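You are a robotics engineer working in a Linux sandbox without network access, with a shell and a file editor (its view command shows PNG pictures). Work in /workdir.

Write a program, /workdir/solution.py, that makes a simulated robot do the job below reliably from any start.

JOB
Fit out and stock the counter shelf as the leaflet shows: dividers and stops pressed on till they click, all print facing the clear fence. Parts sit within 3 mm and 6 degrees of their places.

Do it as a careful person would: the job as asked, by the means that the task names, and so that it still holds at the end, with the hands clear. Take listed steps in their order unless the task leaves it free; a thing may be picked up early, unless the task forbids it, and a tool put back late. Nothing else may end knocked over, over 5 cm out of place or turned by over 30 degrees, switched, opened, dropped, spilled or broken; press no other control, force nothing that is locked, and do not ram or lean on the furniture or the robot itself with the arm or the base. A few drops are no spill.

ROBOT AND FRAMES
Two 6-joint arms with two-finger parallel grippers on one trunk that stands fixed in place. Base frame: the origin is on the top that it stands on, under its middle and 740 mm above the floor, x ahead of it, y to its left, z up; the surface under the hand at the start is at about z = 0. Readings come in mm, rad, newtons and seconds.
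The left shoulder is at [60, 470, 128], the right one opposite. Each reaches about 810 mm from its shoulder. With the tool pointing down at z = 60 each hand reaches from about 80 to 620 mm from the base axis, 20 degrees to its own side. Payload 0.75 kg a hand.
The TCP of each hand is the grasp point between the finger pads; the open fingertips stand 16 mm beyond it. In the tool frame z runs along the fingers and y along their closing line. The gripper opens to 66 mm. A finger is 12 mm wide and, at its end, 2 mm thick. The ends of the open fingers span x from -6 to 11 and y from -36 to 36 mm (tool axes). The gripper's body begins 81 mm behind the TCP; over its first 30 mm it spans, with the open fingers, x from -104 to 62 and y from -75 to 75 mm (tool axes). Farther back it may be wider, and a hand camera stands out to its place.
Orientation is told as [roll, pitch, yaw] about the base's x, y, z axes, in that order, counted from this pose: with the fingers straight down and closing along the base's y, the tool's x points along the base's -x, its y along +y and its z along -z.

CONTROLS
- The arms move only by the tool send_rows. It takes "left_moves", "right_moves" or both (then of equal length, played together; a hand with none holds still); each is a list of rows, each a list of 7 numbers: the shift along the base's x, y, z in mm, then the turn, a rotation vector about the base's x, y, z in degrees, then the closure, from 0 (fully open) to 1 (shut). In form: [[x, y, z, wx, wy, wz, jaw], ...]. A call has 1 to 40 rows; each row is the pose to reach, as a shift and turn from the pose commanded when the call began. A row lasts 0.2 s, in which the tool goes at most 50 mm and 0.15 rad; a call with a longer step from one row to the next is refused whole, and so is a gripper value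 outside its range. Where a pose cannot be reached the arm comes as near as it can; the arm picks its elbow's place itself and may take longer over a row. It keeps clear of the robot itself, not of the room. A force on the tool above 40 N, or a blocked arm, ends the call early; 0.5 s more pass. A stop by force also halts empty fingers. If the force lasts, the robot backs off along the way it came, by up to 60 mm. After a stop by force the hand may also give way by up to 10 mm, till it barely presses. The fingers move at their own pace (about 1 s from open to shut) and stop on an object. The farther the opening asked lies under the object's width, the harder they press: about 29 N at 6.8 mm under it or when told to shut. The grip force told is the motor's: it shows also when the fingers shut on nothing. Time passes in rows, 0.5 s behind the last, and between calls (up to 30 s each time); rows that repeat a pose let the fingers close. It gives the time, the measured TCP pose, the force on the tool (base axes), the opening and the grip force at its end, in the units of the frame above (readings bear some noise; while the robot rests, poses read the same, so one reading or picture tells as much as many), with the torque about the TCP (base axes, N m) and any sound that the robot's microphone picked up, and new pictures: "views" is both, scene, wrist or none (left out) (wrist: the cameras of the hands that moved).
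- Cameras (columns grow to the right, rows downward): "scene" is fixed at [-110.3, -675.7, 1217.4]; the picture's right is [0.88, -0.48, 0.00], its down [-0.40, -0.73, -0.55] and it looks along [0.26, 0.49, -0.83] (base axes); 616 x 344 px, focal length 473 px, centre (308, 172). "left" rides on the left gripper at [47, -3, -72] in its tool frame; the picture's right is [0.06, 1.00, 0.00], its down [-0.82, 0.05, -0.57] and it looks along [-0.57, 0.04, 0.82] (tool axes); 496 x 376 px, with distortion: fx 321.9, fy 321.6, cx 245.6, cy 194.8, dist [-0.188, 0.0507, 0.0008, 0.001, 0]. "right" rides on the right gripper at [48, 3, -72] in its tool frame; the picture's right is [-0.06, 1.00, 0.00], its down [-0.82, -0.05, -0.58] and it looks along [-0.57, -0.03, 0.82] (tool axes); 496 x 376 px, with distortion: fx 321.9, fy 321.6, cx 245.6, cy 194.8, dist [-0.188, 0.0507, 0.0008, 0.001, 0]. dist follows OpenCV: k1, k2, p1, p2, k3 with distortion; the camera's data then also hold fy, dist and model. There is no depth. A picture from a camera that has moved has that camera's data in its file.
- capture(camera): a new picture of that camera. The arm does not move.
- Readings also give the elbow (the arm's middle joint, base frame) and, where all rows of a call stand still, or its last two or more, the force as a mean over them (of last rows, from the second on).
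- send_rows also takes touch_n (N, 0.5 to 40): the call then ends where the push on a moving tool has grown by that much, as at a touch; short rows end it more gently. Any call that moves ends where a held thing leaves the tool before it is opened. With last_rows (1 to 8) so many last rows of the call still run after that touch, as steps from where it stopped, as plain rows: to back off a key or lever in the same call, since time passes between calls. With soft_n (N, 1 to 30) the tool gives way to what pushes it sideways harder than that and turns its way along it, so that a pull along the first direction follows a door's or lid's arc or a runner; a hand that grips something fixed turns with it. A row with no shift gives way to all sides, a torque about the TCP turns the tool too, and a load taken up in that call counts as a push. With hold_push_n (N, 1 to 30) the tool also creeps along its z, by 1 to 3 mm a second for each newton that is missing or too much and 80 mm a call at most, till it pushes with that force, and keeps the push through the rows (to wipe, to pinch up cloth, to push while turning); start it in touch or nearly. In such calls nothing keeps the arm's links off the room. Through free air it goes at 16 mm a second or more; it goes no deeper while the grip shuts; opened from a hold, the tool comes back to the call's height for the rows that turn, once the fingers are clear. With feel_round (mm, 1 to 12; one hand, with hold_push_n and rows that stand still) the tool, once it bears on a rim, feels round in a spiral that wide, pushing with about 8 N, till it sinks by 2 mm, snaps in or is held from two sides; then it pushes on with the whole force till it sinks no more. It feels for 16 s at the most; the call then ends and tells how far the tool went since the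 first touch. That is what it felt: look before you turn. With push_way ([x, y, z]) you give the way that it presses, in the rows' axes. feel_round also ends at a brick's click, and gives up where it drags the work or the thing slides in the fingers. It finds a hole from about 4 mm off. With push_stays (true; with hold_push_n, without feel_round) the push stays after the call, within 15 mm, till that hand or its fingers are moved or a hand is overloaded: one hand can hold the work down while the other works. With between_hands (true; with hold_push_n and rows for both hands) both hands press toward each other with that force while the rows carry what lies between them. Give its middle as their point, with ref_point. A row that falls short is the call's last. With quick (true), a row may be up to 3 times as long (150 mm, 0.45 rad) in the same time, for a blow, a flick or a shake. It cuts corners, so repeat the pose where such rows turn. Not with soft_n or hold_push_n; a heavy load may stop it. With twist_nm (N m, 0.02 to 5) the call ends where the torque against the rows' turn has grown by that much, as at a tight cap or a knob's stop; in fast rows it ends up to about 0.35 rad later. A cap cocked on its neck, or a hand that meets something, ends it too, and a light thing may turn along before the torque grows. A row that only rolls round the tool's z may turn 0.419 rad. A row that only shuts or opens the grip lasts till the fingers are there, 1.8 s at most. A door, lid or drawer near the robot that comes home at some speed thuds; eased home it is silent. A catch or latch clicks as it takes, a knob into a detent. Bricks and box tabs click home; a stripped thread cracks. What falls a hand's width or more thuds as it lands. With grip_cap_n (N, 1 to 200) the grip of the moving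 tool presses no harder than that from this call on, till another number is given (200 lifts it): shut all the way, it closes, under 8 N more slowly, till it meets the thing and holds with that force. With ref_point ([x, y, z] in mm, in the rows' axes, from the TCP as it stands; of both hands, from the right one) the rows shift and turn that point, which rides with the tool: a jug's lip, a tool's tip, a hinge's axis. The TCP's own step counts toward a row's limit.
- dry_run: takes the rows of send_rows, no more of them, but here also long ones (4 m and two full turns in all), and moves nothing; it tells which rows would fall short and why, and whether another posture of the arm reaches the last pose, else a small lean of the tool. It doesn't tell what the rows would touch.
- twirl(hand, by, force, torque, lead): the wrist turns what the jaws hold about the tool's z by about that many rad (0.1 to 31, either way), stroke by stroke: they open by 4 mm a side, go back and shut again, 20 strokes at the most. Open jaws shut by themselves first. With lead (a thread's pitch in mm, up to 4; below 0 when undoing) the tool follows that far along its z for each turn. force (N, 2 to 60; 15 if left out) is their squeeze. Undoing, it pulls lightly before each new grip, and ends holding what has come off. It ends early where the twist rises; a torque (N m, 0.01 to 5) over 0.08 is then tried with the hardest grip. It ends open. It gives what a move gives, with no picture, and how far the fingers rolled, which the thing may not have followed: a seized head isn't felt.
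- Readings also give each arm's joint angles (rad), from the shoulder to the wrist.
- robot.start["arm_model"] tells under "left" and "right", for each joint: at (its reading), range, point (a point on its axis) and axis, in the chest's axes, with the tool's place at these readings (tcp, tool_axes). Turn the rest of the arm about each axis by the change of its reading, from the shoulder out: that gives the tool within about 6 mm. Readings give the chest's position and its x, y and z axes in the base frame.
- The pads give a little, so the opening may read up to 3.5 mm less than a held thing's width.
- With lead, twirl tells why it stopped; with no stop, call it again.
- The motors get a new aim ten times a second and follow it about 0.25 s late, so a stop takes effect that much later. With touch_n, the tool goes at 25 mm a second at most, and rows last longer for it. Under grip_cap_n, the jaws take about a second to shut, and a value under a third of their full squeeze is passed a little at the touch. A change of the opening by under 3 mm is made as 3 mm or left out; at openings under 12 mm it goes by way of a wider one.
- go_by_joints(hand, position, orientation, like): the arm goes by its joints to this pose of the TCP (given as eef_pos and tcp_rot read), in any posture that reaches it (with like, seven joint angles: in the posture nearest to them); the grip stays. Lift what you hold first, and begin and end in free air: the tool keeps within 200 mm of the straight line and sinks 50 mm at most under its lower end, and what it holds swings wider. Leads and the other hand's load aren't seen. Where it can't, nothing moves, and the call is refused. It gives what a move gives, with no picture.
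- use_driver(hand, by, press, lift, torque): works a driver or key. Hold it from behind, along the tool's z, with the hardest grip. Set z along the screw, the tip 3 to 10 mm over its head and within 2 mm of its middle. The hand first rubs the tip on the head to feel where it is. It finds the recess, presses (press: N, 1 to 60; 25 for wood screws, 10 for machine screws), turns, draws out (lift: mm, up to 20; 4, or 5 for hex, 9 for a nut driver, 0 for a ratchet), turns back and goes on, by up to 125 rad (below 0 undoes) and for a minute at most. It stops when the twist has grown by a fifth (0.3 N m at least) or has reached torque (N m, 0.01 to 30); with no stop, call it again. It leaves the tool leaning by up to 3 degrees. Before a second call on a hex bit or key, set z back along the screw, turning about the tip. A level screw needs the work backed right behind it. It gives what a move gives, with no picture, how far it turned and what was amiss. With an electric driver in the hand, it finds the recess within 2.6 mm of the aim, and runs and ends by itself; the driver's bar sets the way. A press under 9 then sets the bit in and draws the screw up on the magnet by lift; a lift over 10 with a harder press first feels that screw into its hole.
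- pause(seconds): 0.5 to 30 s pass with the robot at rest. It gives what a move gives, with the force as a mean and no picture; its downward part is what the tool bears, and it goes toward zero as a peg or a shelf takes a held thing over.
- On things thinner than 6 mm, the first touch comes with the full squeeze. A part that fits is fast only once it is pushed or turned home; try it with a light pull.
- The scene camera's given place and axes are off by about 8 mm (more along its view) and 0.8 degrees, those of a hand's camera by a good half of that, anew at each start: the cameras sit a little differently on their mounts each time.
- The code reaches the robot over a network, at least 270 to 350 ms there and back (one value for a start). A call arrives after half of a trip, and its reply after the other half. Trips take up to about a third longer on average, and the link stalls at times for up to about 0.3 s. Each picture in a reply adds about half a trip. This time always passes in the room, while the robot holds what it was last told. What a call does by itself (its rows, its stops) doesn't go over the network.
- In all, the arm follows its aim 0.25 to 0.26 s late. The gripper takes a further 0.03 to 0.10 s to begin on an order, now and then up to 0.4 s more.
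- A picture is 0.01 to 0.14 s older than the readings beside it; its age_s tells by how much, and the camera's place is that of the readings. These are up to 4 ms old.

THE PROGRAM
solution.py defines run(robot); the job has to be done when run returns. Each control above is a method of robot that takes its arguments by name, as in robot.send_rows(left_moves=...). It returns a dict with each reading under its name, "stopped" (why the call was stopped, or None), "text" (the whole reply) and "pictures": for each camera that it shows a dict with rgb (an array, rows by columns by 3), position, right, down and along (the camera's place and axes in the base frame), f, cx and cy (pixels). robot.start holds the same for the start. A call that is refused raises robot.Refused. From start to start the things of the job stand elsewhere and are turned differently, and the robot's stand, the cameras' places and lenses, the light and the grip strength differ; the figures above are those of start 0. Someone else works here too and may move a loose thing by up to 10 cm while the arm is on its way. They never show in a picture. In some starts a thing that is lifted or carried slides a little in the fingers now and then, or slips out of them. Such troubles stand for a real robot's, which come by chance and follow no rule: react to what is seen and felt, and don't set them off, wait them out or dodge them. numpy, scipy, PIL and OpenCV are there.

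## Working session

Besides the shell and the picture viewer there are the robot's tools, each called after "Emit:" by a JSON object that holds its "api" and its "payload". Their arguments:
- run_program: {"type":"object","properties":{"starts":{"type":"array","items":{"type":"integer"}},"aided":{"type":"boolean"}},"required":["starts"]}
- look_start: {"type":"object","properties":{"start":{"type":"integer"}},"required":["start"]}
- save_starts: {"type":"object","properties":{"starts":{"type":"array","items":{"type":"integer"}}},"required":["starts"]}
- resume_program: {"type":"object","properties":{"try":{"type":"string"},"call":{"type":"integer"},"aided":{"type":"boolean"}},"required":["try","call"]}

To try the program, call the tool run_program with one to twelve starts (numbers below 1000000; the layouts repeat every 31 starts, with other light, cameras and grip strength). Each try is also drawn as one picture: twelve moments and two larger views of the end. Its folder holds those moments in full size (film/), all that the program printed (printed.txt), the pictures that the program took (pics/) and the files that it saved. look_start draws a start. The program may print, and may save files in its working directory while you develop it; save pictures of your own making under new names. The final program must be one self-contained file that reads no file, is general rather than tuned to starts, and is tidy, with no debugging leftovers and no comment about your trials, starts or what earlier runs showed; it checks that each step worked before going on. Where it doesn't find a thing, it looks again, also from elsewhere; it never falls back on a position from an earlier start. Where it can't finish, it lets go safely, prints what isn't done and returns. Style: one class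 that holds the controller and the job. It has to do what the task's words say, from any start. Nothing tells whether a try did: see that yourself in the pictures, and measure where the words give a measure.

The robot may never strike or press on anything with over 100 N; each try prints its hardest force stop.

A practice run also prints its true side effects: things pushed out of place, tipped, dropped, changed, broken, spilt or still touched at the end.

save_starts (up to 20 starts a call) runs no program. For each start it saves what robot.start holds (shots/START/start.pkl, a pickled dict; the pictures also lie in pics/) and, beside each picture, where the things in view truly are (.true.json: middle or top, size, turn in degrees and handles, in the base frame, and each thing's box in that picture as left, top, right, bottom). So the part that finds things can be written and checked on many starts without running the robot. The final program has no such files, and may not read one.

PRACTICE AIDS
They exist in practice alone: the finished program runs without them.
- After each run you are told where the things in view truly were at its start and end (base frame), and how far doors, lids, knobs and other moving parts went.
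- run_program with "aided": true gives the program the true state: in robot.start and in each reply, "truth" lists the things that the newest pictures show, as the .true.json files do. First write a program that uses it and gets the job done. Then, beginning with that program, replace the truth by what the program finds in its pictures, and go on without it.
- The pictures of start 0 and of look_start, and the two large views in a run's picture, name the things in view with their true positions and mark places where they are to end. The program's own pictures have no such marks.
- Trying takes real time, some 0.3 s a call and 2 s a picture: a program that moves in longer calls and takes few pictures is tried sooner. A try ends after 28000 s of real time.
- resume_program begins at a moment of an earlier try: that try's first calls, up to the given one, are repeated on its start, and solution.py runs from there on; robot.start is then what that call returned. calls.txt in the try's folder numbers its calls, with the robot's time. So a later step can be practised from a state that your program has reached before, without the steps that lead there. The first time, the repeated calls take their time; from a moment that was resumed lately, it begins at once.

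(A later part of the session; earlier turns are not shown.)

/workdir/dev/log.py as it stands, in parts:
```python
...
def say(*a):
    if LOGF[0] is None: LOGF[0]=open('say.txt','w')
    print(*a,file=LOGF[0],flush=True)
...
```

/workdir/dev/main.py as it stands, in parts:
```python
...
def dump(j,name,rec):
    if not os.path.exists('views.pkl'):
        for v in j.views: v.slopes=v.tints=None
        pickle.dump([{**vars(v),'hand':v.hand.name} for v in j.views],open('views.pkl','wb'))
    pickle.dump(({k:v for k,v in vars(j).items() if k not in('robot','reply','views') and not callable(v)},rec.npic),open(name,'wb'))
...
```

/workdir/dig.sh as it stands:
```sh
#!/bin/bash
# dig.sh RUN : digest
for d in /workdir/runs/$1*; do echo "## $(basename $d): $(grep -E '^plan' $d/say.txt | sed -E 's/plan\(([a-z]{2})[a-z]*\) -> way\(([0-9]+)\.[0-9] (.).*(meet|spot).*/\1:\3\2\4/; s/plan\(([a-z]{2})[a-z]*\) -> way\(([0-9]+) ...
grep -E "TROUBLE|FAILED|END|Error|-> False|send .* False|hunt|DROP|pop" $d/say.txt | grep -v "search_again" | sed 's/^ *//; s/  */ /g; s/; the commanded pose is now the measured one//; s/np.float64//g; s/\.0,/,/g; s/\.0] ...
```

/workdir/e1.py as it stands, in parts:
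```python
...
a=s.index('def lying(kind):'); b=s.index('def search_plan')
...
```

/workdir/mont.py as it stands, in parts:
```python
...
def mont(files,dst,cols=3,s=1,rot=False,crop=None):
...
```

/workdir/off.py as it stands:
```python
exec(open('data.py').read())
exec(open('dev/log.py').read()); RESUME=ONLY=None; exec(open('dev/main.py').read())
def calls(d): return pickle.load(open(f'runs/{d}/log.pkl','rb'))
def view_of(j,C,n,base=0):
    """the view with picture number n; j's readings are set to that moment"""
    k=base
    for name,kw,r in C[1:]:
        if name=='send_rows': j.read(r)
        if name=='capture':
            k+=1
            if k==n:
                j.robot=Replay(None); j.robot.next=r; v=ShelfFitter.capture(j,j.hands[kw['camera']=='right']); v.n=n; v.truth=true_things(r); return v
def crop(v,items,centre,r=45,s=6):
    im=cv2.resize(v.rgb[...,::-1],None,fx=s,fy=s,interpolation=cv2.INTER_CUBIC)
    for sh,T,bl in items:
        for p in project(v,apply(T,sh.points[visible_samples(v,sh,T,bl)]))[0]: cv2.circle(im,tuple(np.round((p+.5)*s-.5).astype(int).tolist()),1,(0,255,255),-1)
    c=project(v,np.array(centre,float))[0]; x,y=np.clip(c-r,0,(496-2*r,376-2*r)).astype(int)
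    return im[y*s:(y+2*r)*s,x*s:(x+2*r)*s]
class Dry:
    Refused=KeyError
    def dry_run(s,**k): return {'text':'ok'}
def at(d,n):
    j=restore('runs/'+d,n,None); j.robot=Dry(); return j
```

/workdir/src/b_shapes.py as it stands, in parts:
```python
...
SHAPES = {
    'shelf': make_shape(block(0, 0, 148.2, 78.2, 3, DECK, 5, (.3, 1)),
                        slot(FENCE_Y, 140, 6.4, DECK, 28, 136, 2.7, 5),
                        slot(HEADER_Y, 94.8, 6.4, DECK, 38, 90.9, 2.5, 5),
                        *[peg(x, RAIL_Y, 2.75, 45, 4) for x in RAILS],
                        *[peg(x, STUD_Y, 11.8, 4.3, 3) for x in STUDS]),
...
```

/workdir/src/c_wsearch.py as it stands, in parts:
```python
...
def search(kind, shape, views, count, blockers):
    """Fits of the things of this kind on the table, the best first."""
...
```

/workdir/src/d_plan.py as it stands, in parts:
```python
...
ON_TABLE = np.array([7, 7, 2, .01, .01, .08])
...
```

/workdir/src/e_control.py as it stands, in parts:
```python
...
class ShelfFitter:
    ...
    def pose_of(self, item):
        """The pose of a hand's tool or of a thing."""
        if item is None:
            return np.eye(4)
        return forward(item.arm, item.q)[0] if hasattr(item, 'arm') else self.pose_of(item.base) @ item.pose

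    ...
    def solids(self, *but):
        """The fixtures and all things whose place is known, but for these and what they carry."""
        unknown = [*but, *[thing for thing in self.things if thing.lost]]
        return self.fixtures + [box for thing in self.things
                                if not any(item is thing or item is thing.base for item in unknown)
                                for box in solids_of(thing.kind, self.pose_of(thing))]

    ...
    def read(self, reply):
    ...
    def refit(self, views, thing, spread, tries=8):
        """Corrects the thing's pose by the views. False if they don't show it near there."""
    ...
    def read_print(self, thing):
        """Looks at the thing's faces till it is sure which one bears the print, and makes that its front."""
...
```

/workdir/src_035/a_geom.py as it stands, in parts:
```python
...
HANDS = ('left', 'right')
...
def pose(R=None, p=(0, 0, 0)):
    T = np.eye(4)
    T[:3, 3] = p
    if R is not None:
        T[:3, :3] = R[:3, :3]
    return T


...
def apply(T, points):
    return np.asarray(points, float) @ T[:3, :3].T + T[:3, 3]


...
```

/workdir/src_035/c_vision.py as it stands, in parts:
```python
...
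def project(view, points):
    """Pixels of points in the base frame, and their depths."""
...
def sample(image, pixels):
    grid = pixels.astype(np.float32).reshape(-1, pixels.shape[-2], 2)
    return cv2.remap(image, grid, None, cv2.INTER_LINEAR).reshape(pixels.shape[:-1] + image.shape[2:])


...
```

```bash
cd /workdir; sed -n 251,500p src/f_job.py
```

```text
        require(meeting is not None, f'the hands cannot meet at the {thing.kind}')
        self.approach(giver, meeting @ giver.grasp.pose, 0)
        self.look_at_load(giver, [self.capture(giver)])
        self.set_opening(taker, grasp.opening)
        for move, back in ((self.travel, 1.5 * RISE), (self.glide, .8 * RISE)):
            require(move(taker, self.pose_of(thing) @ grasp.pose @ shift(z=-back)), f'no path to the held {thing.kind}')
            require(self.refit([self.capture(taker)], thing, IN_OTHER_HAND, 14), f'the held {thing.kind} is not seen')
        self.carry(taker, thing, self.close_on(taker, thing, grasp))
        self.let_go(giver, -RISE * self.pose_of(giver)[:3, 2])
        self.park(giver)

    def set_down(self, hand, spot):
        thing = hand.held
        self.approach(hand, spot @ inverse(thing.pose), RISE)
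        self.look_at_load(hand, [self.capture(hand)])
        for height in (6, -2):
            self.glide(hand, shift(z=height) @ spot @ inverse(thing.pose), 8)
        self.put(thing, shift(*(self.pose_of(thing) - spot)[:2, 3]) @ spot, None)
        self.let_go(hand, UP * RISE)

    # ------------------------------------------------------------ fitting

    def over(self, hand, seat, height):
        """The tool's pose that holds its load this high over the seat."""
        return self.shelf.pose @ shift(z=height) @ seat @ inverse(hand.held.pose)

    def height_over(self, thing, seat):
        return (inverse(self.shelf.pose @ seat) @ self.pose_of(thing))[2, 3]

    def call_witness(self, hand, seat):
        """Takes the other hand to where it sees the load and its seat from the side."""
        thing, foot = hand.held, (self.shelf.pose @ seat)[:3, 3]
        T, shape, shelf = self.pose_of(thing), SHAPES[thing.kind], self.shape_of(self.shelf)
        round_load, round_shelf = self.solids(thing), self.solids(self.shelf)

        def worth(view):
            aside = .1 + abs(T[:3, 1] @ unit(view.pose[:3, 3] - foot))
            return aside ** 2 * view_worth(view, shape, T, round_load) * view_worth(view, shelf, self.shelf.pose, round_shelf) ** .5

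        return self.look_at(foot + UP * 15, worth)

    def measure(self, hand, witness):
        """Corrects the poses of the shelf and of the hand's load by its own view and, if there is one, the witness's."""
        own, items = self.capture(hand), (hand.held, self.shelf)
        if len(visible_samples(own, self.shape_of(self.shelf), self.shelf.pose, self.solids(self.shelf))) > 80:
            self.expect(own, self.shelf)
        elif witness and self.register(witness, hand.held):
            self.expect(witness, self.shelf)
        if not (witness and self.register(witness, self.shelf)):
            return self.look_at_load(hand, [own])
        witness.guess = witness.pose
        self.look_at_load(hand, [own, witness])
        bodies = [Record(shape=self.shape_of(item), pose=self.pose_of(item), guess=self.pose_of(item), spread=spread,
                         blockers=self.solids(item)) for item, spread in zip(items, (IN_HAND, NEAR_GUESS))]
        fit_together(own, witness, bodies, self.pose_of(hand) @ shift(*TIP), FREE)
        for item, body in zip(items, bodies):
            self.put(item, body.pose, item.base)

    def press(self, hand, seat, force, sway=0.0):
        """Pushes the load straight down on its seat with this force; the wrist can sway it round a circle meanwhile."""
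        q = solve_joints(hand.arm, self.over(hand, seat, self.height_over(hand.held, seat)), hand.q)
        q = hand.q if q is None else q
        J = jacobian_at(hand.arm, q, hand.held.pose[:3, 3])
        aim = q + hand.lead - J[2] * force / 1000 / STIFFNESS
        circle = [sway * np.array([np.cos(t), np.sin(t)]) for t in np.linspace(0, 2 * np.pi, 11) if sway]
        swayed = [aim + np.r_[0, 0, 0, np.linalg.lstsq(J[:2, 3:5], point, rcond=.1)[0], 0] for point in circle]
        self.send(hand, [aim, *swayed, aim, aim])

    def enter(self, hand, seat, end):
        """Lowers the load into its place, feeling round for it. False if it stays on the rim.

        A panel can go in by the corner at one end first; that is then slid to the end of the slot.
        """
        thing, entry = hand.held, HOLDS[hand.held.kind].entry
        first = tipped(thing.kind, seat, end, 4)
        self.glide(hand, self.over(hand, first, entry + 3), 6)
        self.settle(hand, self.over(hand, first, entry + 3), apply(thing.pose, (end * SHAPES[thing.kind].high[0], 0, 0)))
        self.glide(hand, self.over(hand, first, entry - 4), 3)
        for sway in (0, 2, 3.5):
            if self.height_over(thing, first) > entry - 3.5:
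                self.press(hand, first, 7, sway)
        entered = self.clicked or self.height_over(thing, first) < entry - 3.5
        if entered and end:
            self.glide(hand, self.over(hand, tipped(thing.kind, seat, end, -3), entry - 6), 3)
            self.glide(hand, self.over(hand, seat @ shift(2 * end), entry - 9), 3)
        return entered

    def push_home(self, hand, seat, witness):
        """Presses harder and harder till the load clicks; one that has no catch is lowered till it stands."""
        if hand.held.kind in CLICKING:
            for force in (10, 16, 21, 26, 31, 36, 42, 48):
                if not self.clicked and hand.force[2] < 30:
                    self.press(hand, seat, force, 1.0 * (force > 30))
            return self.clicked
        self.glide(hand, self.over(hand, seat, -2), 4)
        if hand.held.kind in PANELS:
            self.measure(hand, witness and self.capture(witness.hand))
        return self.in_place(hand.held, seat)

    def in_place(self, thing, seat):
        T, (a, b, _) = inverse(self.shelf.pose @ seat) @ self.pose_of(thing), SHAPES[thing.kind].high
        return (norm(T[:2, 3]) < (2.4 if thing.kind in PACK_SIZES else 4.5) and norm(turn_vector(T)) < .085
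                and apply(T, rectangle(0, 0, a, b, 0))[:, 2].max() < 6)

    def sits_right(self, thing, seat, views):
        """Measures a part that has been let go on the shelf, and tells whether it's in its place."""
        self.put(thing, self.pose_of(thing), None)
        views = [view for view in views if view and self.register(view, self.shelf)]
        thing.lost = bool(views) and not self.refit(views, thing, ON_SHELF)
        if not thing.lost:
            self.put(thing, self.pose_of(thing), self.shelf)
        return not thing.lost and self.in_place(thing, seat)

    def insert(self, hand, seat):
        thing, hold = hand.held, HOLDS[hand.held.kind]
        self.approach(hand, self.over(hand, seat, 0), hold.hover)
        self.measure(hand, None)
        if thing.kind in PACK_SIZES:
            self.glide(hand, self.over(hand, seat, hold.hover - 8))
            self.settle(hand, self.over(hand, seat, hold.hover - 8), thing.pose[:3, 3], FAIR)
        require(self.glide(hand, self.over(hand, seat, hold.entry + 9), 8), f'the place of the {thing.kind} is blocked')
        witness, self.clicked = self.call_witness(hand, seat), False
        for end in (0, 1, -1, 0, 1, -1):
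            self.measure(hand, witness)
            if self.enter(hand, seat, end * (thing.kind in PANELS)) and self.push_home(hand, seat, witness):
                break
            self.relax(hand)
            self.glide(hand, self.over(hand, seat, hold.entry + 7), 6)
            witness = witness and self.capture(witness.hand)
        else:
            require(False, f'the {thing.kind} does not go home')
        left_at = inverse(self.shelf.pose) @ self.pose_of(thing)
        thing.base, thing.pose = self.shelf, shift(*(left_at - seat)[:2, 3]) @ seat if thing.kind in PACK_SIZES else seat
        self.let_go(hand, UP * RISE)
        thing.home = self.clicked or self.sits_right(thing, seat, [self.capture(each) for each in self.hands
                                                                   if each is hand or witness])
        require(thing.home, f'the {thing.kind} does not sit right')

    def review(self):
        """Looks over the parts that no catch holds; one that has left its place is no longer home."""
        for thing in self.things:
            if thing.home and thing.kind not in CLICKING:
                seat = min((PLACES[thing.kind][0] @ way for way in EITHER_WAY), key=lambda T: norm(T - thing.pose))
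                T, views = thing.pose, []
                for _ in range(2):
                    views.append(self.view_of(thing, views))
                    thing.base, thing.pose = self.shelf, T
                    if self.sits_right(thing, seat, views):
                        break
                else:
                    thing.home = False

    # ------------------------------------------------------------ the job

    def free_seats(self, kind):
        taken = [thing.pose[0, 3] for thing in self.things if thing.kind == kind and thing.home]
        return [seat for seat in PLACES[kind] if all(abs(seat[0, 3] - x) > 10 for x in taken)]

    def lacking(self):
        """The kinds of part that the first unfinished step of the leaflet still lacks."""
        return next(filter(None, ([kind for kind in step if self.free_seats(kind)] for step in STEPS)), [])

    def pick_cost(self, kind):
        return cheapest(hold for thing in self.next_of(kind) if thing.kind == kind for hold in self.beginnings(thing)).cost

    def advance(self, kind):
        """Brings one part to its place, or a step nearer to that."""
        way = self.plan(kind)
        hand, thing = way.first.hand, way.thing
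        if thing is self.shelf:
            return self.slide_shelf(hand, way.first.grasp, way.spot)
        if hand.held is None:
            self.pick_up(hand, thing, way.first.grasp)
        if way.spot is not None:
            return self.set_down(hand, way.spot)
        if way.last.hand is not hand:
            self.hand_over(hand, way.last)
        return way.last.seat is None or self.insert(way.last.hand, way.last.seat)

    def recover(self):
        """After a trouble: notes what has left the fingers, lifts the hands clear and looks for what is lost."""
        self.setbacks += [self.attempt] if self.attempt else []
        for hand in self.hands:
            if hand.held and not self.grips(hand):
                self.lose(hand.held)
                hand.held = None
            if lowest(self.pose_of(hand) @ hand_solids(hand)) < FLOOR:
                self.relax(hand)
                self.glide(hand, shift(z=RISE) @ self.pose_of(hand))
        if any(thing.lost for thing in self.things if thing.kind in PANELS) and not self.inspect(self.holder):
            self.lose(self.holder)
        for thing in self.things:
            if thing.lost and (thing.kind not in PLACES or thing.kind in self.lacking()):
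                self.search_again(thing)

    def fit_next(self):
        self.attempt, kinds = None, self.lacking()
        self.advance(min(kinds, key=self.pick_cost) if kinds[1:] else kinds[0])
        if kinds[0] in PRINTED and not any(self.free_seats(kind) for kind in kinds):
            self.review()

    def put_down_loads(self):
        """Sets down what the hands still hold: a panel in its holder, anything else on the table."""
        for hand in self.hands:
            if hand.held and hand.held.kind in PANELS:
                self.set_down(hand, self.holder.pose @ RACKED[hand.held.kind])
            elif hand.held:
                self.set_down(hand, self.way_aside(hand.held).spot)

    def succeeds(self, action):
        try:
            action()
        except (RuntimeError, self.robot.Refused) as trouble:
            print(f'Trouble: {trouble}.')
            return False
        return True

    def work(self):
        patience, fitted = PATIENCE * self.succeeds(self.survey), 0
        while patience > 0 and self.lacking():
            patience -= 1
            if not self.succeeds(self.fit_next):
                self.succeeds(self.recover)
            if (count := sum(thing.home for thing in self.things)) > fitted:
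                patience, fitted = PATIENCE, count
        self.succeeds(self.put_down_loads)
        for hand in self.hands:
            self.succeeds(lambda hand=hand: self.park(hand))
        undone = [f'{count} x {kind}' for kind in PLACES if (count := len(self.free_seats(kind)))]
        print(f'Not done: {", ".join(undone)}.' if undone else 'The shelf is fitted out and stocked.')


def run(robot):
    ShelfFitter(robot).work()
```

```bash
cd /workdir; cat dev/log.py dev/main.py dev/drop.py ed.py tr.py; ls runs | tail -20; ls runs/038_start7 | head -30
```

```text
import pickle, time
np.set_printoptions(precision=1,suppress=True,linewidth=200)
class Rec:
    """records all calls and replies"""
    def __init__(s,robot):
        s.r=robot; s.start=robot.start; s.Refused=robot.Refused; s.calls=[('start',{},robot.start)]; s.truth={}; s.npic=0
    def __getattr__(s,name):
        f=getattr(s.r,name)
        def g(**kw):
            r=f(**kw); s.calls.append((name,kw,r)); s.npic+=len(r.get('pictures') or {}); return r
        return g
    def save(s): pickle.dump(s.calls,open('log.pkl','wb'))
def true_things(r):
    t=r.get('truth') or []
    return t if isinstance(t,list) else t['things']
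LOGF=[None]
def say(*a):
    if LOGF[0] is None: LOGF[0]=open('say.txt','w')
    print(*a,file=LOGF[0],flush=True)
def save_state(j,name='state.pkl'):
    for v in j.views: v.slopes=v.tints=None
    pickle.dump({k:v for k,v in vars(j).items() if k not in('robot','reply')},open(name,'wb'))
def load_state(path,robot):
    j=ShelfFitter.__new__(ShelfFitter); vars(j).update(pickle.load(open(path,'rb'))); j.robot=robot; j.read(robot.start); return j
KIND={'counter shelf':'shelf','front fence':'fence','header board':'header','dish bar pack':'green','freshener pack':'blue','rose soap pack':'red','lane divider':'divider','back stop':'stop','panel holder':'holder'}
def true_pose(t):
    k=KIND.get(t['name']); c=t['centre']
    if k=='stop': return shift(*c)@about('z',t['yaw'])@about('x',t['tilt'])@shift(z=-21)
    return shift(c[0],c[1],t['foot_top_z'][0])@about('z',t['yaw']+(90 if k=='divider' else 0))
def layout(C):
    out=[]
    for n,k,r in C:
        for t in true_things(r):
            if not any(o['name']==t['name'] and norm(np.array(o['centre'])-t['centre'])<5 for o in out): out.append(t)
    return out
def shot(view,name): cv2.imwrite(name+'.png',view.rgb[...,::-1])
import traceback, os, functools
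def fmt(a):
    if isinstance(a,Record):
        if hasattr(a,'arm'): return a.name
        if hasattr(a,'kind'): return a.kind
        if hasattr(a,'rgb'): return f'view{getattr(a,"n","")}'
        if hasattr(a,'tips'): return f'g(x{a.tips[0]:.0f} c{a.cost:.1f})'
        if hasattr(a,'first'): return f'way({a.cost:.1f} '+' > '.join(h.hand.name+fmt(h.grasp) for h in (a.first,a.last) if h)+(' meet' if a.last and a.last.hand is not a.first.hand else '')+(' spot'+fmt(a.spot) if a.spot is not None else '')+')'
        return '?'
    if isinstance(a,np.ndarray): return str(a[:3,3].round().astype(int)) if a.shape==(4,4) else ''
    if callable(a) or isinstance(a,(list,tuple)): return ''
    return str(a)
def instrument(j,rec,stop_at=None):
    depth=[0]; t0=time.time()
    def truth_of(th):
        T=true_things(rec.calls[-1][2]); S=[t for t in T if t['name']=='counter shelf']; P=[t for t in T if KIND.get(t['name'])==th.kind]
        if not S or not P: return ''
        c=apply(j.pose_of(th),SHAPES[th.kind].middle); t=min(P,key=lambda t:norm(c-t['centre']))
        return f'true {apply(inverse(true_pose(S[0])),t["centre"])} yaw {(t["yaw"]-S[0]["yaw"]+180)%360-180:.0f} tilt {t.get("tilt")}'
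    def wrap(name,before=True):
        f=getattr(j,name)
        def g(*a,**k):
            if before: say('  '*depth[0]+f'{name}('+' '.join(map(fmt,a))+f') #{len(rec.calls)-1+rec.base} t{j.reply["t"]:.0f} r{time.time()-t0:.0f}')
            depth[0]+=1
            try: r=f(*a,**k)
            except RuntimeError as e:
                if not hasattr(e,'told'): e.told=1; say('  '*depth[0]+'TROUBLE',e)
                raise
            finally: depth[0]-=1
            x=''
            if name=='register': x=f' {last[0].score:.2f}/{last[0].count}'
            if name=='sits_right': x=f' {(inverse(j.shelf.pose)@j.pose_of(a[0])-a[1])[:3,3]} '+truth_of(a[0])
            if not before or (r is not None): say('  '*depth[0]+f'{name}('+('' if before else ' '.join(map(fmt,a)))+') -> '+fmt(r)+x)
            return r
        setattr(j,name,g)
    for n in ('survey','pick_up','hand_over','set_down','slide_shelf','insert','recover','search_again','read_print','review','put_down_loads'): wrap(n)
    for n in ('plan','enter','push_home','sits_right','register'): wrap(n,False)
    cap=j.capture
    def capture(hand):
        v=cap(hand); v.n=rec.npic; v.truth=true_things(rec.calls[-1][2]); return v
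    j.capture=capture
    last=[None]; bf=best_fit
    def best_fit_(*a,**k): last[0]=bf(*a,**k); return last[0]
    globals()['best_fit']=best_fit_
    rf=j.refit
    def refit(views,thing,spread,tries=8):
        view=views[0]; T=j.pose_of(thing); shape=j.shape_of(thing); bl=j.solids(thing); r=rf(views,thing,spread,tries); f=last[0]; d=difference(f.pose@shift(*shape.middle),T@shift(*shape.middle))
        if VERBOSE or not r: say('  '*depth[0]+f'refit {thing.kind} v{view.n}{view.hand.name[0]} {f.score:.2f}/{f.count}',d[:3],np.degrees(d[3:]),'' if r else 'FAILED')
        im=view.__dict__.setdefault('im',view.rgb[...,::-1].copy())
        for p in project(view,apply(f.pose,shape.points[visible_samples(view,shape,f.pose,bl)]))[0]: cv2.circle(im,tuple(np.round(p).astype(int).tolist()),0,(0,255,255) if r else (0,0,255),-1)
        cv2.imwrite(f'v{view.n}.jpg',im,[1,92]); return r
    j.refit=refit
    snd=j.send
    def send(hand,aims,**o):
        r=snd(hand,aims,**o); x=j.reply
        if not r or x.get('heard'): say('  '*depth[0]+'send',hand.name,r,x['stopped'],x.get('heard'),hand.force,'OOR' if 'out of reach' in x['text'] else '',f'#{len(rec.calls)-1+rec.base}')
        return r
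    j.send=send
    ms=j.measure
    def measure(hand,w):
        dump(j,f'm{rec.npic+1}.pkl',rec) if KEEP else 0
        ms(hand,w); th=hand.held; rel=inverse(j.shelf.pose)@j.pose_of(th); s=''
        s=truth_of(th)
        if w is not None:
            im=w.rgb[...,::-1].copy()
            for it in (th,j.shelf):
                sh=j.shape_of(it); Tt=j.pose_of(it)
                for p in project(w,apply(Tt,sh.points[visible_samples(w,sh,Tt,j.solids(it))]))[0]: cv2.circle(im,tuple(np.round(p).astype(int).tolist()),0,(0,255,255),-1)
            cv2.imwrite(f'v{w.n}.jpg',im,[1,92])
        say('  '*depth[0]+'measure',fmt(w),apply(rel,SHAPES[th.kind].middle),np.degrees(turn_vector(rel)),s)
    j.measure=measure
    for n in ('glide','press','settle'):
        def mk(n):
            f=getattr(j,n)
            def g(hand,*a,**k):
                n0=len(rec.calls); r=f(hand,*a,**k)
                if hand.held and VERBOSE:
                    rel=inverse(j.shelf.pose)@j.pose_of(hand.held); seat=min(PLACES[hand.held.kind],key=lambda s:abs(s[0,3]-rel[0,3])); d=rel[:3,3]-seat[:3,3]
                    if norm(d)<32: say('  '*depth[0]+n,a[1:] if n=='press' else len(rec.calls)-n0,d,f'yaw {(heading(rel)-heading(seat)+90)%180-90:.2f} F',hand.force)
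                return r
            setattr(j,n,g)
        mk(n)
    hn=hunt
    def hunt_(kind,shape,views,spot,known,solids):
        t1=time.time(); name=f'hunt{views[0].n}.pkl'
        pickle.dump((kind,shape,[Record(**{**vars(v),'slopes':None,'tints':None,'im':None,'hand':Record(table=v.hand.table)}) for v in views],spot,known,solids),open(name,'wb'))
        fits=hn(kind,shape,views,spot,known,solids)
        say('  '*depth[0]+'hunt',name,kind,spot,f'{time.time()-t1:.0f}s',[(apply(f.pose,SHAPES[kind].middle).round().tolist(),int(np.degrees(np.arccos(min(1,f.pose[2,2])))),round(f.score,2),f.count) for f in fits[:3]],'TRUE',[(t['centre'],t['tilt']) for t in views[-1].truth if KIND.get(t['name'])==kind and norm((t['centre']-spot)[:2])<220])
        return fits
    globals()['hunt']=hunt_
    adv=j.advance
    def advance(kind):
        n=len(rec.calls)-1+rec.base; say(f'== {kind} #{n}'); dump(j,f'state{n}.pkl',rec); return adv(kind)
    j.advance=advance
VERBOSE=True; KEEP=True
def dump(j,name,rec):
    if not os.path.exists('views.pkl'):
        for v in j.views: v.slopes=v.tints=None
        pickle.dump([{**vars(v),'hand':v.hand.name} for v in j.views],open('views.pkl','wb'))
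    pickle.dump(({k:v for k,v in vars(j).items() if k not in('robot','reply','views') and not callable(v)},rec.npic),open(name,'wb'))
def restore(d,n,robot):
    j=ShelfFitter.__new__(ShelfFitter); st,npic=pickle.load(open(f'{d}/state{n}.pkl','rb')); vars(j).update({'permitted':{},'attempt':None,'setbacks':[],'slid':NOWHERE,**st}); j.robot=robot
    for t in j.things: vars(t).setdefault('trail',[]); vars(t).setdefault('searches',0)
    j.views=[Record(**{**v,'hand':j.hands[v['hand']=='right']}) for v in pickle.load(open(f'{d}/views.pkl','rb'))]
    if robot is not None: robot.base=n; robot.npic=npic; j.read(robot.start)
    return j
def run(robot):
    rec=Rec(robot); rec.base=0
    try:
        if RESUME: j=restore('/workdir/runs/'+RESUME[0],RESUME[1],rec); j.survey=lambda:None
        else: j=ShelfFitter(rec)
        instrument(j,rec)
        if ONLY: STEPS[:]=[s for s in STEPS if s[0] in ONLY]
        j.work()
        say('END',{k:len(j.free_seats(k)) for k in PLACES if j.free_seats(k)},len(rec.calls),rec.npic,j.reply['t'])
    except Exception: say(traceback.format_exc()); print("CRASH")
    finally: rec.save()
# dev only: test harness that opens the fingers in mid-carry, to exercise the recovery
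DROPS=dict(stop=0,divider=1,fence=1,green=1,blue=1,red=1,header=0)
_instrument=instrument
def instrument(j,rec,stop_at=None):
    _instrument(j,rec); rng=np.random.default_rng(int(abs(j.hands[0].camera[0,3])*1e4)%9999+SEED); left=dict(DROPS); trv=j.travel
    def travel(hand,goal):
        th=hand.held
        if not th or left[th.kind]<=0 or rng.random()>1.8: return trv(hand,goal)
        left[th.kind]-=1; real=rec.r.send_rows; key=f'{hand.name}_moves'
        def fake(**kw):
            rows=[list(r) for r in kw[key]]; k=int(rng.integers(min(DROP_FROM,len(rows)-1),max(2,min(len(rows),DROP_TO)))); jaw=float(max(0,1-(hand.opening+14)/66))
            if th.kind in TIPPED:
                ax=j.pose_of(hand)[:3,0]*(1,1,0); ax=ax/norm(ax)*rng.choice([-1,1]); r0=rows[k]; R0=turn(np.radians(r0[3:6]))
                rows=rows[:k+1]+[[*r0[:3],*map(float,np.degrees(turn_vector(turn(R0@ax*np.radians(a))@R0))),1.0] for a in (7,14,21,28,35,35,35,35,35,35,35)]; k+=8
            rows=rows[:k+4]
            for r in rows[k:]: r[6]=jaw
            rows+=[rows[-1][:6]+[1.0]]*3
            r=dict(real(**{**kw,key:rows})); r['stopped']='test drop'; say('   DROP',th.kind,'row',k,'of',len(kw[key]),r.get('heard'),r[f'{hand.name}_opening'],[(t['centre'],t['yaw'],t['tilt']) for t in true_things(r) if KIND.get(t['name'])==th.kind]); return r
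        rec.send_rows=lambda **kw:(lambda r:(rec.calls.append(('send_rows',kw,r)),r)[1])(fake(**kw))
        try: return trv(hand,goal)
        finally: del rec.send_rows
    j.travel=travel
TIPPED=('divider','blue'); SEED=2; DROP_FROM=2; DROP_TO=5
def sub(path, old, new):
    path='/workdir/'+path; s=open(path).read(); assert s.count(old)>=1, (path, old); open(path,'w').write(s.replace(old,new,1))
def between(path, a, b, new):
    path='/workdir/'+path; s=open(path).read(); i=s.index(a); k=s.index(b,i) if b else len(s); open(path,'w').write(s[:i]+new+s[k:])
"""tr.py run first last name: true poses of a kind over calls"""
exec(open('off.py').read())
d,a,b,*kinds=sys.argv[1:]; C=calls(d); last=None
for n in range(int(a),int(b)):
    name,kw,r=C[n]; o=[(KIND.get(t['name']),t['centre'],t['yaw'],t['tilt']) for t in true_things(r) if KIND.get(t['name']) in kinds]
    h=[k for k in kw if k.endswith('moves')]; h=h[0][:-6] if h else kw.get('camera','')
    print(n,name[:4],h,len(kw.get(h+'_moves',[])),r.get('t'),r.get(h+'_eef_pos'),r.get(h+'_opening'),r.get(h+'_contact_force'),r.get('heard') or '',(r.get('stopped') or '')[:70],o if o!=last else ''); last=o
029_start24
030_start24
031_start1
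031_start2
031_start3
031_start5
032_start2
033_start2
034_start2
035_start10
035_start11
035_start12
035_start13
035_start6
035_start7
035_start8
035_start9
036_start7
037_start7
038_start7
calls.txt
film
film.png
hunt102.pkl
hunt118.pkl
hunt134.pkl
hunt152.pkl
hunt168.pkl
hunt217.pkl
hunt220.pkl
hunt223.pkl
log.pkl
m108.pkl
m110.pkl
m112.pkl
m125.pkl
m127.pkl
m144.pkl
m146.pkl
m163.pkl
m165.pkl
m234.pkl
m236.pkl
m247.pkl
m249.pkl
m251.pkl
pics
printed.txt
say.txt
solution.py
```

```bash
cd /workdir; ./dig.sh 038 60 170; grep -h "^plan" runs/03[0-5]*/say.txt | grep -E "green|blue|red" | cut -c1-150 | head -40
```

```text
## 038_start7: fe:r10 fe:r3 gr:r0 gr:r0 bl:r0 bl:r10H re:r0 re:r14H re:r19H he:r0 
DROP fence row 3 of 12 thud 0.0 [([437, -260, 17], -94, 0)]
send right False test drop thud [1.8 0.4 0.9] #459
TROUBLE the right hand has not got through
hunt hunt102.pkl fence [ 360.2 -171.8 0. ] 12s [([439, -258, 21], 0, (0.73), 473), ([439, -258, 21], 0, (0.73), 473), ([439, -258, 21], 0, (0.74), 473)] TRUE [([437, -260
DROP green row 2 of 13 thud 0.0 [([384, -333, 34], -75, 0)]
send right False test drop thud [-1.1 -1.5 -0.6] #566
TROUBLE the right hand has not got through
hunt hunt118.pkl green [ 382.1 -205.1 0. ] 12s [([389, -330, 34], 0, (0.83), 342), ([389, -330, 34], 0, (0.83), 342), ([389, -330, 34], 0, (0.83), 342)] TRUE [([384, -333
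DROP blue row 11 of 26 thud 0.0 [([114, -301, 25], -114, 90)]
send right False test drop thud [0.5 0.5 1. ] #645
TROUBLE the right hand has not got through
hunt hunt134.pkl blue [ 179.3 -306.6 0. ] 11s [([117, -303, 24], 89, (0.76), 475), ([117, -303, 25], 90, (0.72), 475), ([117, -301, 25], 88, (0.42), 479)] TRUE [([114, -3
DROP red row 4 of 9 thud 0.0 [([290, -355, 38], -99, 0)]
send right False test drop thud [-1.7 -1.3 0. ] #795
TROUBLE the right hand has not got through
hunt hunt152.pkl red [ 280.5 -217.9 0. ] 12s [([294, -354, 39], 89, (0.66), 453), ([294, -352, 39], 0, (0.63), 466), ([294, -352, 39], 0, (0.63), 466)] TRUE [([290, -355,
refit red v166l 0.40/206 [-1. 3. -1.] [-0.8 0.5 0.9] FAILED
sits_right(red [ 89 -33 18] ) -> False [ 0.8 0.7 -0. ] true [ 87. -32. 58.] yaw 0 tilt 81
TROUBLE the red does not sit right
register(view168 shelf) -> False 0.00/0
hunt hunt168.pkl red [ 274.7 -353.5 0. ] 11s [([472, -380, 62], 84, (0.5), 213), ([472, -436, 94], 13, (0.43), 134), ([185, -166, 22], 90, (0.21), 228)] TRUE [([278, -187
TROUBLE a red was not found
register(view217 shelf) -> False 0.55/5
hunt hunt217.pkl red [ 310.8 -324.4 0. ] 11s [] TRUE [([278, -187, 58], 81)]
TROUBLE a red was not found
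register(view220 shelf) -> False 0.82/11
hunt hunt220.pkl red [ 310.7 -323.1 0. ] 11s [] TRUE [([278, -187, 58], 81)]
TROUBLE a red was not found
hunt hunt223.pkl red [ 343.5 -198.1 0. ] 10s [([279, -182, 59], 80, (0.83), 348), ([279, -182, 59], 80, (0.83), 346), ([279, -182, 59], 99, (0.81), 347)] TRUE [([278, -18
sits_right(blue [ 10 -33 18] ) -> False [ 2.7 1.2 -2.1] true [ 12. -30. 63.] yaw -180 tilt 180
END {} 679 258 2227.9
plan(green) -> way(0.0 rightg(x0 c0.0) > rightg(x0 c0.0))
plan(green) -> way(0.0 rightg(x0 c0.0) > rightg(x0 c0.0))
plan(green) -> way(0.0 rightg(x0 c0.0) > rightg(x0 c0.0))
plan(green) -> way(0.0 rightg(x0 c0.0) > rightg(x0 c0.0))
plan(blue) -> way(0.0 rightg(x0 c0.0) > rightg(x0 c0.0))
plan(red) -> way(0.9 rightg(x0 c0.4) > rightg(x0 c0.4))
plan(green) -> way(0.0 rightg(x0 c0.0) > rightg(x0 c0.0))
plan(blue) -> way(0.0 rightg(x0 c0.0) > rightg(x0 c0.0))
plan(red) -> way(0.9 rightg(x0 c0.4) > rightg(x0 c0.4))
plan(red) -> way(0.4 rightg(x0 c0.4) > rightg(x0 c0.4))
plan(red) -> way(0.4 rightg(x0 c0.4) > rightg(x0 c0.4))
plan(red) -> way(0.4 rightg(x0 c0.4) > rightg(x0 c0.4))
plan(red) -> way(0.4 rightg(x0 c0.4) > rightg(x0 c0.4))
plan(red) -> way(0.4 rightg(x0 c0.4) > rightg(x0 c0.4))
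plan(red) -> way(0.4 rightg(x0 c0.4) > rightg(x0 c0.4))
plan(red) -> way(0.4 rightg(x0 c0.4) > rightg(x0 c0.4))
plan(green) -> way(0.0 rightg(x0 c0.0) > rightg(x0 c0.0))
plan(red) -> way(0.2 rightg(x0 c0.1) > rightg(x0 c0.1))
plan(green) -> way(0.0 rightg(x0 c0.0) > rightg(x0 c0.0))
plan(red) -> way(0.0 rightg(x0 c0.0) > rightg(x0 c0.0))
plan(blue) -> way(0.2 rightg(x0 c0.1) > rightg(x0 c0.1))
plan(blue) -> way(0.0 leftg(x0 c0.0) > leftg(x0 c0.0))
plan(red) -> way(3.5 rightg(x-10 c1.7) > rightg(x-10 c1.7))
plan(red) -> way(5.6 rightg(x0 c2.8) > rightg(x0 c2.8))
plan(green) -> way(6.8 rightg(x-12 c3.4) > rightg(x-12 c3.4))
plan(blue) -> way(0.0 leftg(x0 c0.0) > leftg(x0 c0.0))
plan(green) -> way(0.0 rightg(x0 c0.0) > rightg(x0 c0.0))
plan(red) -> way(8.0 rightg(x0 c0.0) spot[300   0   0])
plan(red) -> way(0.0 leftg(x0 c0.0) > leftg(x0 c0.0))
plan(red) -> way(0.0 leftg(x-0 c0.0) > leftg(x-0 c0.0))
plan(red) -> way(5.0 leftg(x-0 c0.0) > leftg(x-0 c0.0))
plan(red) -> way(8.4 leftg(x-0 c0.0) spot[300   0   0])
plan(red) -> way(0.9 leftg(x0 c0.4) > leftg(x0 c0.4))
plan(blue) -> way(0.9 leftg(x0 c0.4) > leftg(x0 c0.4))
plan(green) -> way(0.9 rightg(x0 c0.4) > rightg(x0 c0.4))
plan(blue) -> way(0.0 rightg(x0 c0.0) > rightg(x0 c0.0))
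plan(red) -> way(0.0 rightg(x0 c0.0) > rightg(x0 c0.0))
plan(green) -> way(0.9 rightg(x0 c0.4) > rightg(x0 c0.4))
plan(blue) -> way(0.0 rightg(x0 c0.0) > rightg(x0 c0.0))
plan(red) -> way(0.0 rightg(x0 c0.0) > rightg(x0 c0.0))
```

```bash
cd /workdir; grep -n -B12 -A6 "crack" runs/038_start7/say.txt | cut -c1-170; cat runs/038_start7/printed.txt | tail; ls runs/038_start7 | tail -30 | tr '\n' ' '
```

```text
115-  search_again() -> True
116-== blue #671
117-  read_print(blue) #671 t1288 r218
118-    refit blue v138l 0.75/186 [-1.5  1.6 -0.1] [ 0.   0.2 -0.6] 
119-plan(blue) -> way(10.7 rightg(x-1 c0.0) > leftg(x-8 c2.7) meet)
120-pick_up(right blue g(x-1 c0.0)) #690 t1304 r225
121-  refit blue v139r 0.96/72 [ 1.3 -2.4  1.5] [ 0.1 -0.1  0.7] 
122-  refit blue v140r 0.90/101 [-0.7  0.2 -0.2] [ 0.2 -0.8 -0.1] 
123-hand_over(right ?) #700 t1335 r233
124-  refit blue v141r 0.69/71 [-0.1 -0.1 -0.4] [-1.5 -0.  -0.2] 
125-  refit blue v142l 0.80/64 [-0.2  1.1  0.8] [ 0.1  0.3 -1.5] 
126-  refit blue v143l 0.76/64 [-0.9  0.2  0.4] [ 0.1  0.4 -0.3] 
127:  send left True None crack [-0.3  3.1 -1.1]  #710
128-insert(left [ 10 -33  18]) #715 t1369 r250
129-  refit shelf v144l 0.81/407 [0.4 1.8 0.9] [-0.   0.2 -0.3] 
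130-  refit blue v144l 0.60/46 [-0.8  0.1  1. ] [-0.  -0.4 -0.2] 
131-  measure None [  9.1 -34.7 121.7] [-1.1  4.7 -0.6] true [ 10. -34. 122.] yaw -180 tilt 174
132-  glide 1 [-1.1  0.3 18.1] yaw 0.05 F [ 3.1 -7.2 -0.2]
133-  refit shelf v146l 0.74/424 [-0.1  0.6 -0.5] [-0.6  0.   0. ] 
Trouble: the right hand has not got through.
Trouble: the right hand has not got through.
Trouble: the right hand has not got through.
Trouble: the right hand has not got through.
Trouble: the red does not sit right.
Trouble: a red was not found.
Trouble: a red was not found.
Trouble: a red was not found.
Trouble: a red was not found.
The shelf is fitted out and stocked.
v228.jpg v229.jpg v230.jpg v231.jpg v232.jpg v233.jpg v234.jpg v235.jpg v236.jpg v237.jpg v239.jpg v240.jpg v241.jpg v243.jpg v244.jpg v245.jpg v246.jpg v247.jpg v248.jpg v249.jpg v250.jpg v251.jpg v252.jpg v254.jpg v255.jpg v256.jpg v257.jpg v258.jpg v99.jpg views.pkl 
```

```bash
cd /workdir; python3 - <<'E'
exec(open('off.py').read())
C=calls('038_start7')
for n,(name,kw,r) in enumerate(C):
    if 'crack' in str(r.get('heard')): 
        for m in range(n-2,n+4):
            r=C[m][2]; print(m,C[m][0],list(C[m][1]),r.get('left_opening'),r.get('left_grip_force'),r.get('right_opening'),r.get('right_grip_force'),r.get('left_contact_force'),r.get('right_contact_force'),r.get('heard'))
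        print(C[n][2]['text'][:1500])
E
cat off.py; grep -h "hand_over" -A8 runs/038_start7/say.txt | cut -c1-140 | head -60
```

```text
263 send_rows ['left_moves'] 65.9 0.1 43.3 33.0 [-3.0, 2.4, -0.8] [-1.2, -2.0, -1.4] None
264 send_rows ['left_moves'] 65.9 0.0 43.3 32.5 [-2.9, 2.2, -0.8] [-0.7, -2.3, -0.4] None
265 send_rows ['left_moves'] 40.0 29.3 39.9 28.7 [-0.3, 3.1, -1.1] [-1.4, -1.3, 0.7] crack
266 send_rows ['left_moves'] 40.0 29.0 39.9 29.3 [-0.1, 3.4, -0.2] [-0.5, -1.2, 0.7] None
267 send_rows ['right_moves'] 40.0 28.7 39.9 29.4 [1.3, 3.8, -0.5] [-3.4, -6.4, 4.5] None
268 send_rows ['right_moves'] 40.3 30.5 54.9 0.1 [-0.8, 0.0, -0.4] [-1.4, -1.5, -0.5] None
t: 1358.8
left_eef_pos: [301.2, 17.1, 206.4]
left_tcp_rot: [-0.072, -0.792, -1.531]
left_contact_force: [-0.3, 3.1, -1.1]
left_mean force: [-0.72, 3.04, -0.29]
left_moment: [0.2, 0.14, -0.08]
left_opening: 40.0
left_grip_force: 29.3
left_joint angles: [0.894, 0.159, 0.0, 1.641, 0.705, 0.831, -1.019]
left_elbow: [127.0, 387.1, 415.0]
right_eef_pos: [302.4, -22.9, 187.4]
right_tcp_rot: [-0.119, 0.529, -1.67]
right_contact_force: [-1.4, -1.3, 0.7]
right_mean force: [-1.71, -2.45, -0.78]
right_moment: [-0.2, -0.15, 0.07]
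right_opening: 39.9
right_grip_force: 28.7
right_joint angles: [0.932, 0.253, 0.0, 1.466, 0.426, 1.054, 2.426]
right_elbow: [139.0, -362.9, 404.1]
left joints allow a turn about the tool's z of: [1.92, -4.014]
chest position: [-0.0, -0.1, 128.0]
chest axes: [[1.0, 0.0, 0.0], [0.0, 1.0, 0.0], [0.0, 0.0, 1.0]]
heard: crack
exec(open('data.py').read())
exec(open('dev/log.py').read()); RESUME=ONLY=None; exec(open('dev/main.py').read())
def calls(d): return pickle.load(open(f'runs/{d}/log.pkl','rb'))
def view_of(j,C,n,base=0):
    """the view with picture number n; j's readings are set to that moment"""
    k=base
    for name,kw,r in C[1:]:
        if name=='send_rows': j.read(r)
        if name=='capture':
            k+=1
            if k==n:
                j.robot=Replay(None); j.robot.next=r; v=ShelfFitter.capture(j,j.hands[kw['camera']=='right']); v.n=n; v.truth=true_things(r); return v
def crop(v,items,centre,r=45,s=6):
    im=cv2.resize(v.rgb[...,::-1],None,fx=s,fy=s,interpolation=cv2.INTER_CUBIC)
    for sh,T,bl in items:
        for p in project(v,apply(T,sh.points[visible_samples(v,sh,T,bl)]))[0]: cv2.circle(im,tuple(np.round((p+.5)*s-.5).astype(int).tolist()),1,(0,255,255),-1)
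    c=project(v,np.array(centre,float))[0]; x,y=np.clip(c-r,0,(496-2*r,376-2*r)).astype(int)
    return im[y*s:(y+2*r)*s,x*s:(x+2*r)*s]
class Dry:
    Refused=KeyError
    def dry_run(s,**k): return {'text':'ok'}
def at(d,n):
    j=restore('runs/'+d,n,None); j.robot=Dry(); return j
hand_over(right ?) #700 t1335 r233
  refit blue v141r 0.69/71 [-0.1 -0.1 -0.4] [-1.5 -0.  -0.2] 
  refit blue v142l 0.80/64 [-0.2  1.1  0.8] [ 0.1  0.3 -1.5] 
  refit blue v143l 0.76/64 [-0.9  0.2  0.4] [ 0.1  0.4 -0.3] 
  send left True None crack [-0.3  3.1 -1.1]  #710
insert(left [ 10 -33  18]) #715 t1369 r250
  refit shelf v144l 0.81/407 [0.4 1.8 0.9] [-0.   0.2 -0.3] 
  refit blue v144l 0.60/46 [-0.8  0.1  1. ] [-0.  -0.4 -0.2] 
  measure None [  9.1 -34.7 121.7] [-1.1  4.7 -0.6] true [ 10. -34. 122.] yaw -180 tilt 174
--
hand_over(right ?) #846 t1540 r344
  refit red v160r 0.71/118 [0.  0.8 0.6] [ 0.1 -0.2 -0.1] 
  refit red v161l 0.78/94 [-0.3  8.4 -2.5] [-0.7  0.4 -0.7] 
  refit red v162l 0.82/93 [0.1 0.2 0. ] [0.3 0.4 0.1] 
insert(left [ 89 -33  18]) #860 t1568 r357
  refit shelf v163l 0.79/369 [-0.5  0.6 -0.2] [-0.3  0.  -0.1] 
  refit red v163l 0.93/36 [-0.1  1.4  0.3] [-0.3 -0.1 -0.1] 
  measure None [ 86.5 -36.7 118.6] [-0.1  0.7 -0.7] true [ 89. -36. 121.] yaw -171 tilt 91
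  glide 1 [-0.4 -1.1 16.5] yaw -0.15 F [ 3.2 -7.2 -2.3]
--
hand_over(right ?) #1025 t2003 r562
  refit red v231r 0.78/115 [ 0.1 -1.2  2.2] [-0.1 -0.4 -0.2] 
  refit red v232l 0.82/95 [1.1 4.8 0.3] [ 0.   0.  -0.3] 
  refit red v233l 0.79/90 [ 0.6  0.3 -0.4] [-0.6 -1.3  0.7] 
insert(left [ 89 -33  18]) #1040 t2033 r575
  refit shelf v234l 0.74/317 [ 0.3 -1.2  1.1] [-0.3 -0.2 -0. ] 
  refit red v234l 0.87/35 [ 0.1  0.3 -0.4] [ 0.4  0.2 -0.2] 
  measure None [ 86.6 -28.9 108.1] [-0.6  2.   0. ] true [ 85. -29. 108.] yaw -180 tilt 177
  glide 1 [-3.2 -0.9 14.1] yaw 0.21 F [ 2.8 -7.1 -1.3]
```

```bash
cd /workdir; python3 - <<'E'
exec(open('off.py').read())
import glob
for d in sorted(glob.glob('runs/035*')+glob.glob('runs/031*')+glob.glob('runs/02[5-8]*')):
    try: C=calls(d[5:])
    except Exception as e: continue
    o=[]
    for n,(name,kw,r) in enumerate(C):
        for h in HANDS:
            if r.get(h+'_grip_force',0)>10 and 30<r.get(h+'_opening',0)<50: o.append((round(r[h+'_opening']),r[h+'_grip_force']))
    if o:
        o=np.array(o); print(d,[(k,round(o[o[:,0]==k,1].mean()),int((o[:,0]==k).sum())) for k in np.unique(o[:,0])])
E
```

```text
runs/025_start4 [(np.float64(31.0), 24, 33)]
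runs/026_start4 [(np.float64(31.0), 24, 33), (np.float64(44.0), 24, 19), (np.float64(45.0), 24, 33)]
runs/027_start0 [(np.float64(31.0), 29, 32), (np.float64(44.0), 29, 20), (np.float64(45.0), 29, 35)]
runs/027_start1 [(np.float64(31.0), 33, 11)]
runs/027_start2 [(np.float64(31.0), 27, 46)]
runs/027_start3 [(np.float64(31.0), 22, 24)]
runs/031_start1 [(np.float64(31.0), 33, 26)]
runs/031_start2 [(np.float64(31.0), 27, 46), (np.float64(44.0), 27, 41)]
runs/031_start3 [(np.float64(31.0), 22, 30), (np.float64(44.0), 22, 22), (np.float64(45.0), 22, 11)]
runs/031_start5 [(np.float64(31.0), 33, 32), (np.float64(44.0), 33, 230), (np.float64(45.0), 33, 14)]
runs/035_start10 [(np.float64(31.0), 33, 34), (np.float64(43.0), 33, 32), (np.float64(45.0), 33, 28)]
runs/035_start11 [(np.float64(31.0), 33, 33), (np.float64(43.0), 33, 34), (np.float64(45.0), 33, 42)]
runs/035_start12 [(np.float64(31.0), 24, 38), (np.float64(32.0), 24, 5), (np.float64(44.0), 24, 24), (np.float64(45.0), 24, 95)]
runs/035_start13 [(np.float64(31.0), 32, 34), (np.float64(43.0), 31, 21), (np.float64(44.0), 32, 32)]
runs/035_start6 [(np.float64(31.0), 22, 35), (np.float64(44.0), 22, 13), (np.float64(45.0), 22, 47)]
runs/035_start7 [(np.float64(31.0), 33, 37), (np.float64(43.0), 33, 12), (np.float64(44.0), 33, 20), (np.float64(45.0), 33, 18)]
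runs/035_start8 [(np.float64(31.0), 33, 37)]
runs/035_start9 [(np.float64(31.0), 33, 41), (np.float64(44.0), 33, 31), (np.float64(48.0), 33, 46)]
```

```bash
cd /workdir; grep -h "refit \(green\|blue\|red\)" runs/035*/say.txt | head -0; for d in runs/035*; do grep -A2 "read_print(\(green\|blue\|red\)" $d/say.txt | grep -o "refit [a-z]* v[0-9]*" | sed "s|^|$d |"; done | head -40; cat mont.py
```

```text
runs/035_start10 refit green v104
runs/035_start10 refit red v112
runs/035_start10 refit red v113
runs/035_start10 refit blue v121
runs/035_start11 refit blue v107
runs/035_start11 refit red v115
runs/035_start11 refit red v122
runs/035_start11 refit green v130
runs/035_start12 refit green v124
runs/035_start12 refit red v132
runs/035_start12 refit red v133
runs/035_start12 refit blue v219
runs/035_start12 refit blue v220
runs/035_start13 refit green v105
runs/035_start13 refit blue v113
runs/035_start13 refit red v121
runs/035_start13 refit red v122
runs/035_start6 refit green v114
runs/035_start6 refit blue v122
runs/035_start6 refit blue v123
runs/035_start6 refit red v131
runs/035_start6 refit red v132
runs/035_start6 refit red v139
runs/035_start6 refit red v145
runs/035_start7 refit green v108
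runs/035_start7 refit blue v116
runs/035_start7 refit blue v117
runs/035_start7 refit red v125
runs/035_start9 refit green v108
runs/035_start9 refit red v116
runs/035_start9 refit red v117
runs/035_start9 refit blue v125
import sys,cv2,numpy as np,glob
def mont(files,dst,cols=3,s=1,rot=False,crop=None):
    ims=[]
    for f in files:
        im=cv2.imread(f) if isinstance(f,str) else f
        if crop: im=im[crop[1]:crop[3],crop[0]:crop[2]]
        if rot: im=np.ascontiguousarray(im[::-1,::-1])
        im=cv2.resize(im,None,fx=s,fy=s,interpolation=cv2.INTER_CUBIC if s>=1 else cv2.INTER_AREA)
        if isinstance(f,str): cv2.putText(im,'/'.join(f.split('/')[-3::2])[:-4],(2,12),0,.45,(0,255,255),1)
        ims.append(im)
    H=max(i.shape[0] for i in ims);W=max(i.shape[1] for i in ims)
    rows=(len(ims)+cols-1)//cols
    o=np.zeros((rows*H,cols*W,3),np.uint8)
    for k,im in enumerate(ims): o[k//cols*H:k//cols*H+im.shape[0],k%cols*W:k%cols*W+im.shape[1]]=im
    cv2.imwrite(dst,o)
if __name__=='__main__':
    a=sys.argv
    mont(a[5:],a[1],int(a[2]),float(a[3]),a[4]=='r')
```

```bash
cd /workdir; cat > z1.py <<'E'
exec(open('off.py').read())
import re,glob
from mont import mont
out=[];data=[]
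for d in sorted(glob.glob('runs/035*')):
    L=open(d+'/say.txt').read().splitlines(); C=calls(d[5:]); state=None
    for i,l in enumerate(L):
        if m:=re.match(r'== \w+ #(\d+)',l): state=int(m[1])
        if 'read_print(' in l and '#' in l:
            k=i+1
            while m:=re.search(r'refit (green|blue|red) v(\d+)',L[k]):
                j=at(d[5:],state); v=view_of(j,C,int(m[2])); th=[t for t in j.things if t.kind==m[1]][0]; th.print_known=True
                j.refit([v],th,ON_TABLE); T=j.pose_of(th); a,b,c=SHAPES[m[1]].high
                side=np.sign((v.pose[:3,3]-T[:3,3])@T[:3,1])
                x,z=np.meshgrid(np.linspace(side*a,-side*a,int(4*a)),np.linspace(c,0,int(2*c)))
                P=apply(T,np.stack([x,np.full_like(x,side*b),z],-1)); im=sample(v.rgb,project(v,P)[0])
                out.append(im[...,::-1].copy()); v.slopes=v.tints=None; data.append((m[1],T,Record(**{**vars(v),'hand':Record(table=v.hand.table)}),j.solids(th))); k+=1
pickle.dump(data,open('faces.pkl','wb')); mont(out,'v/a.png',8,1)
E
python3 z1.py
```

```text
(no output)
```

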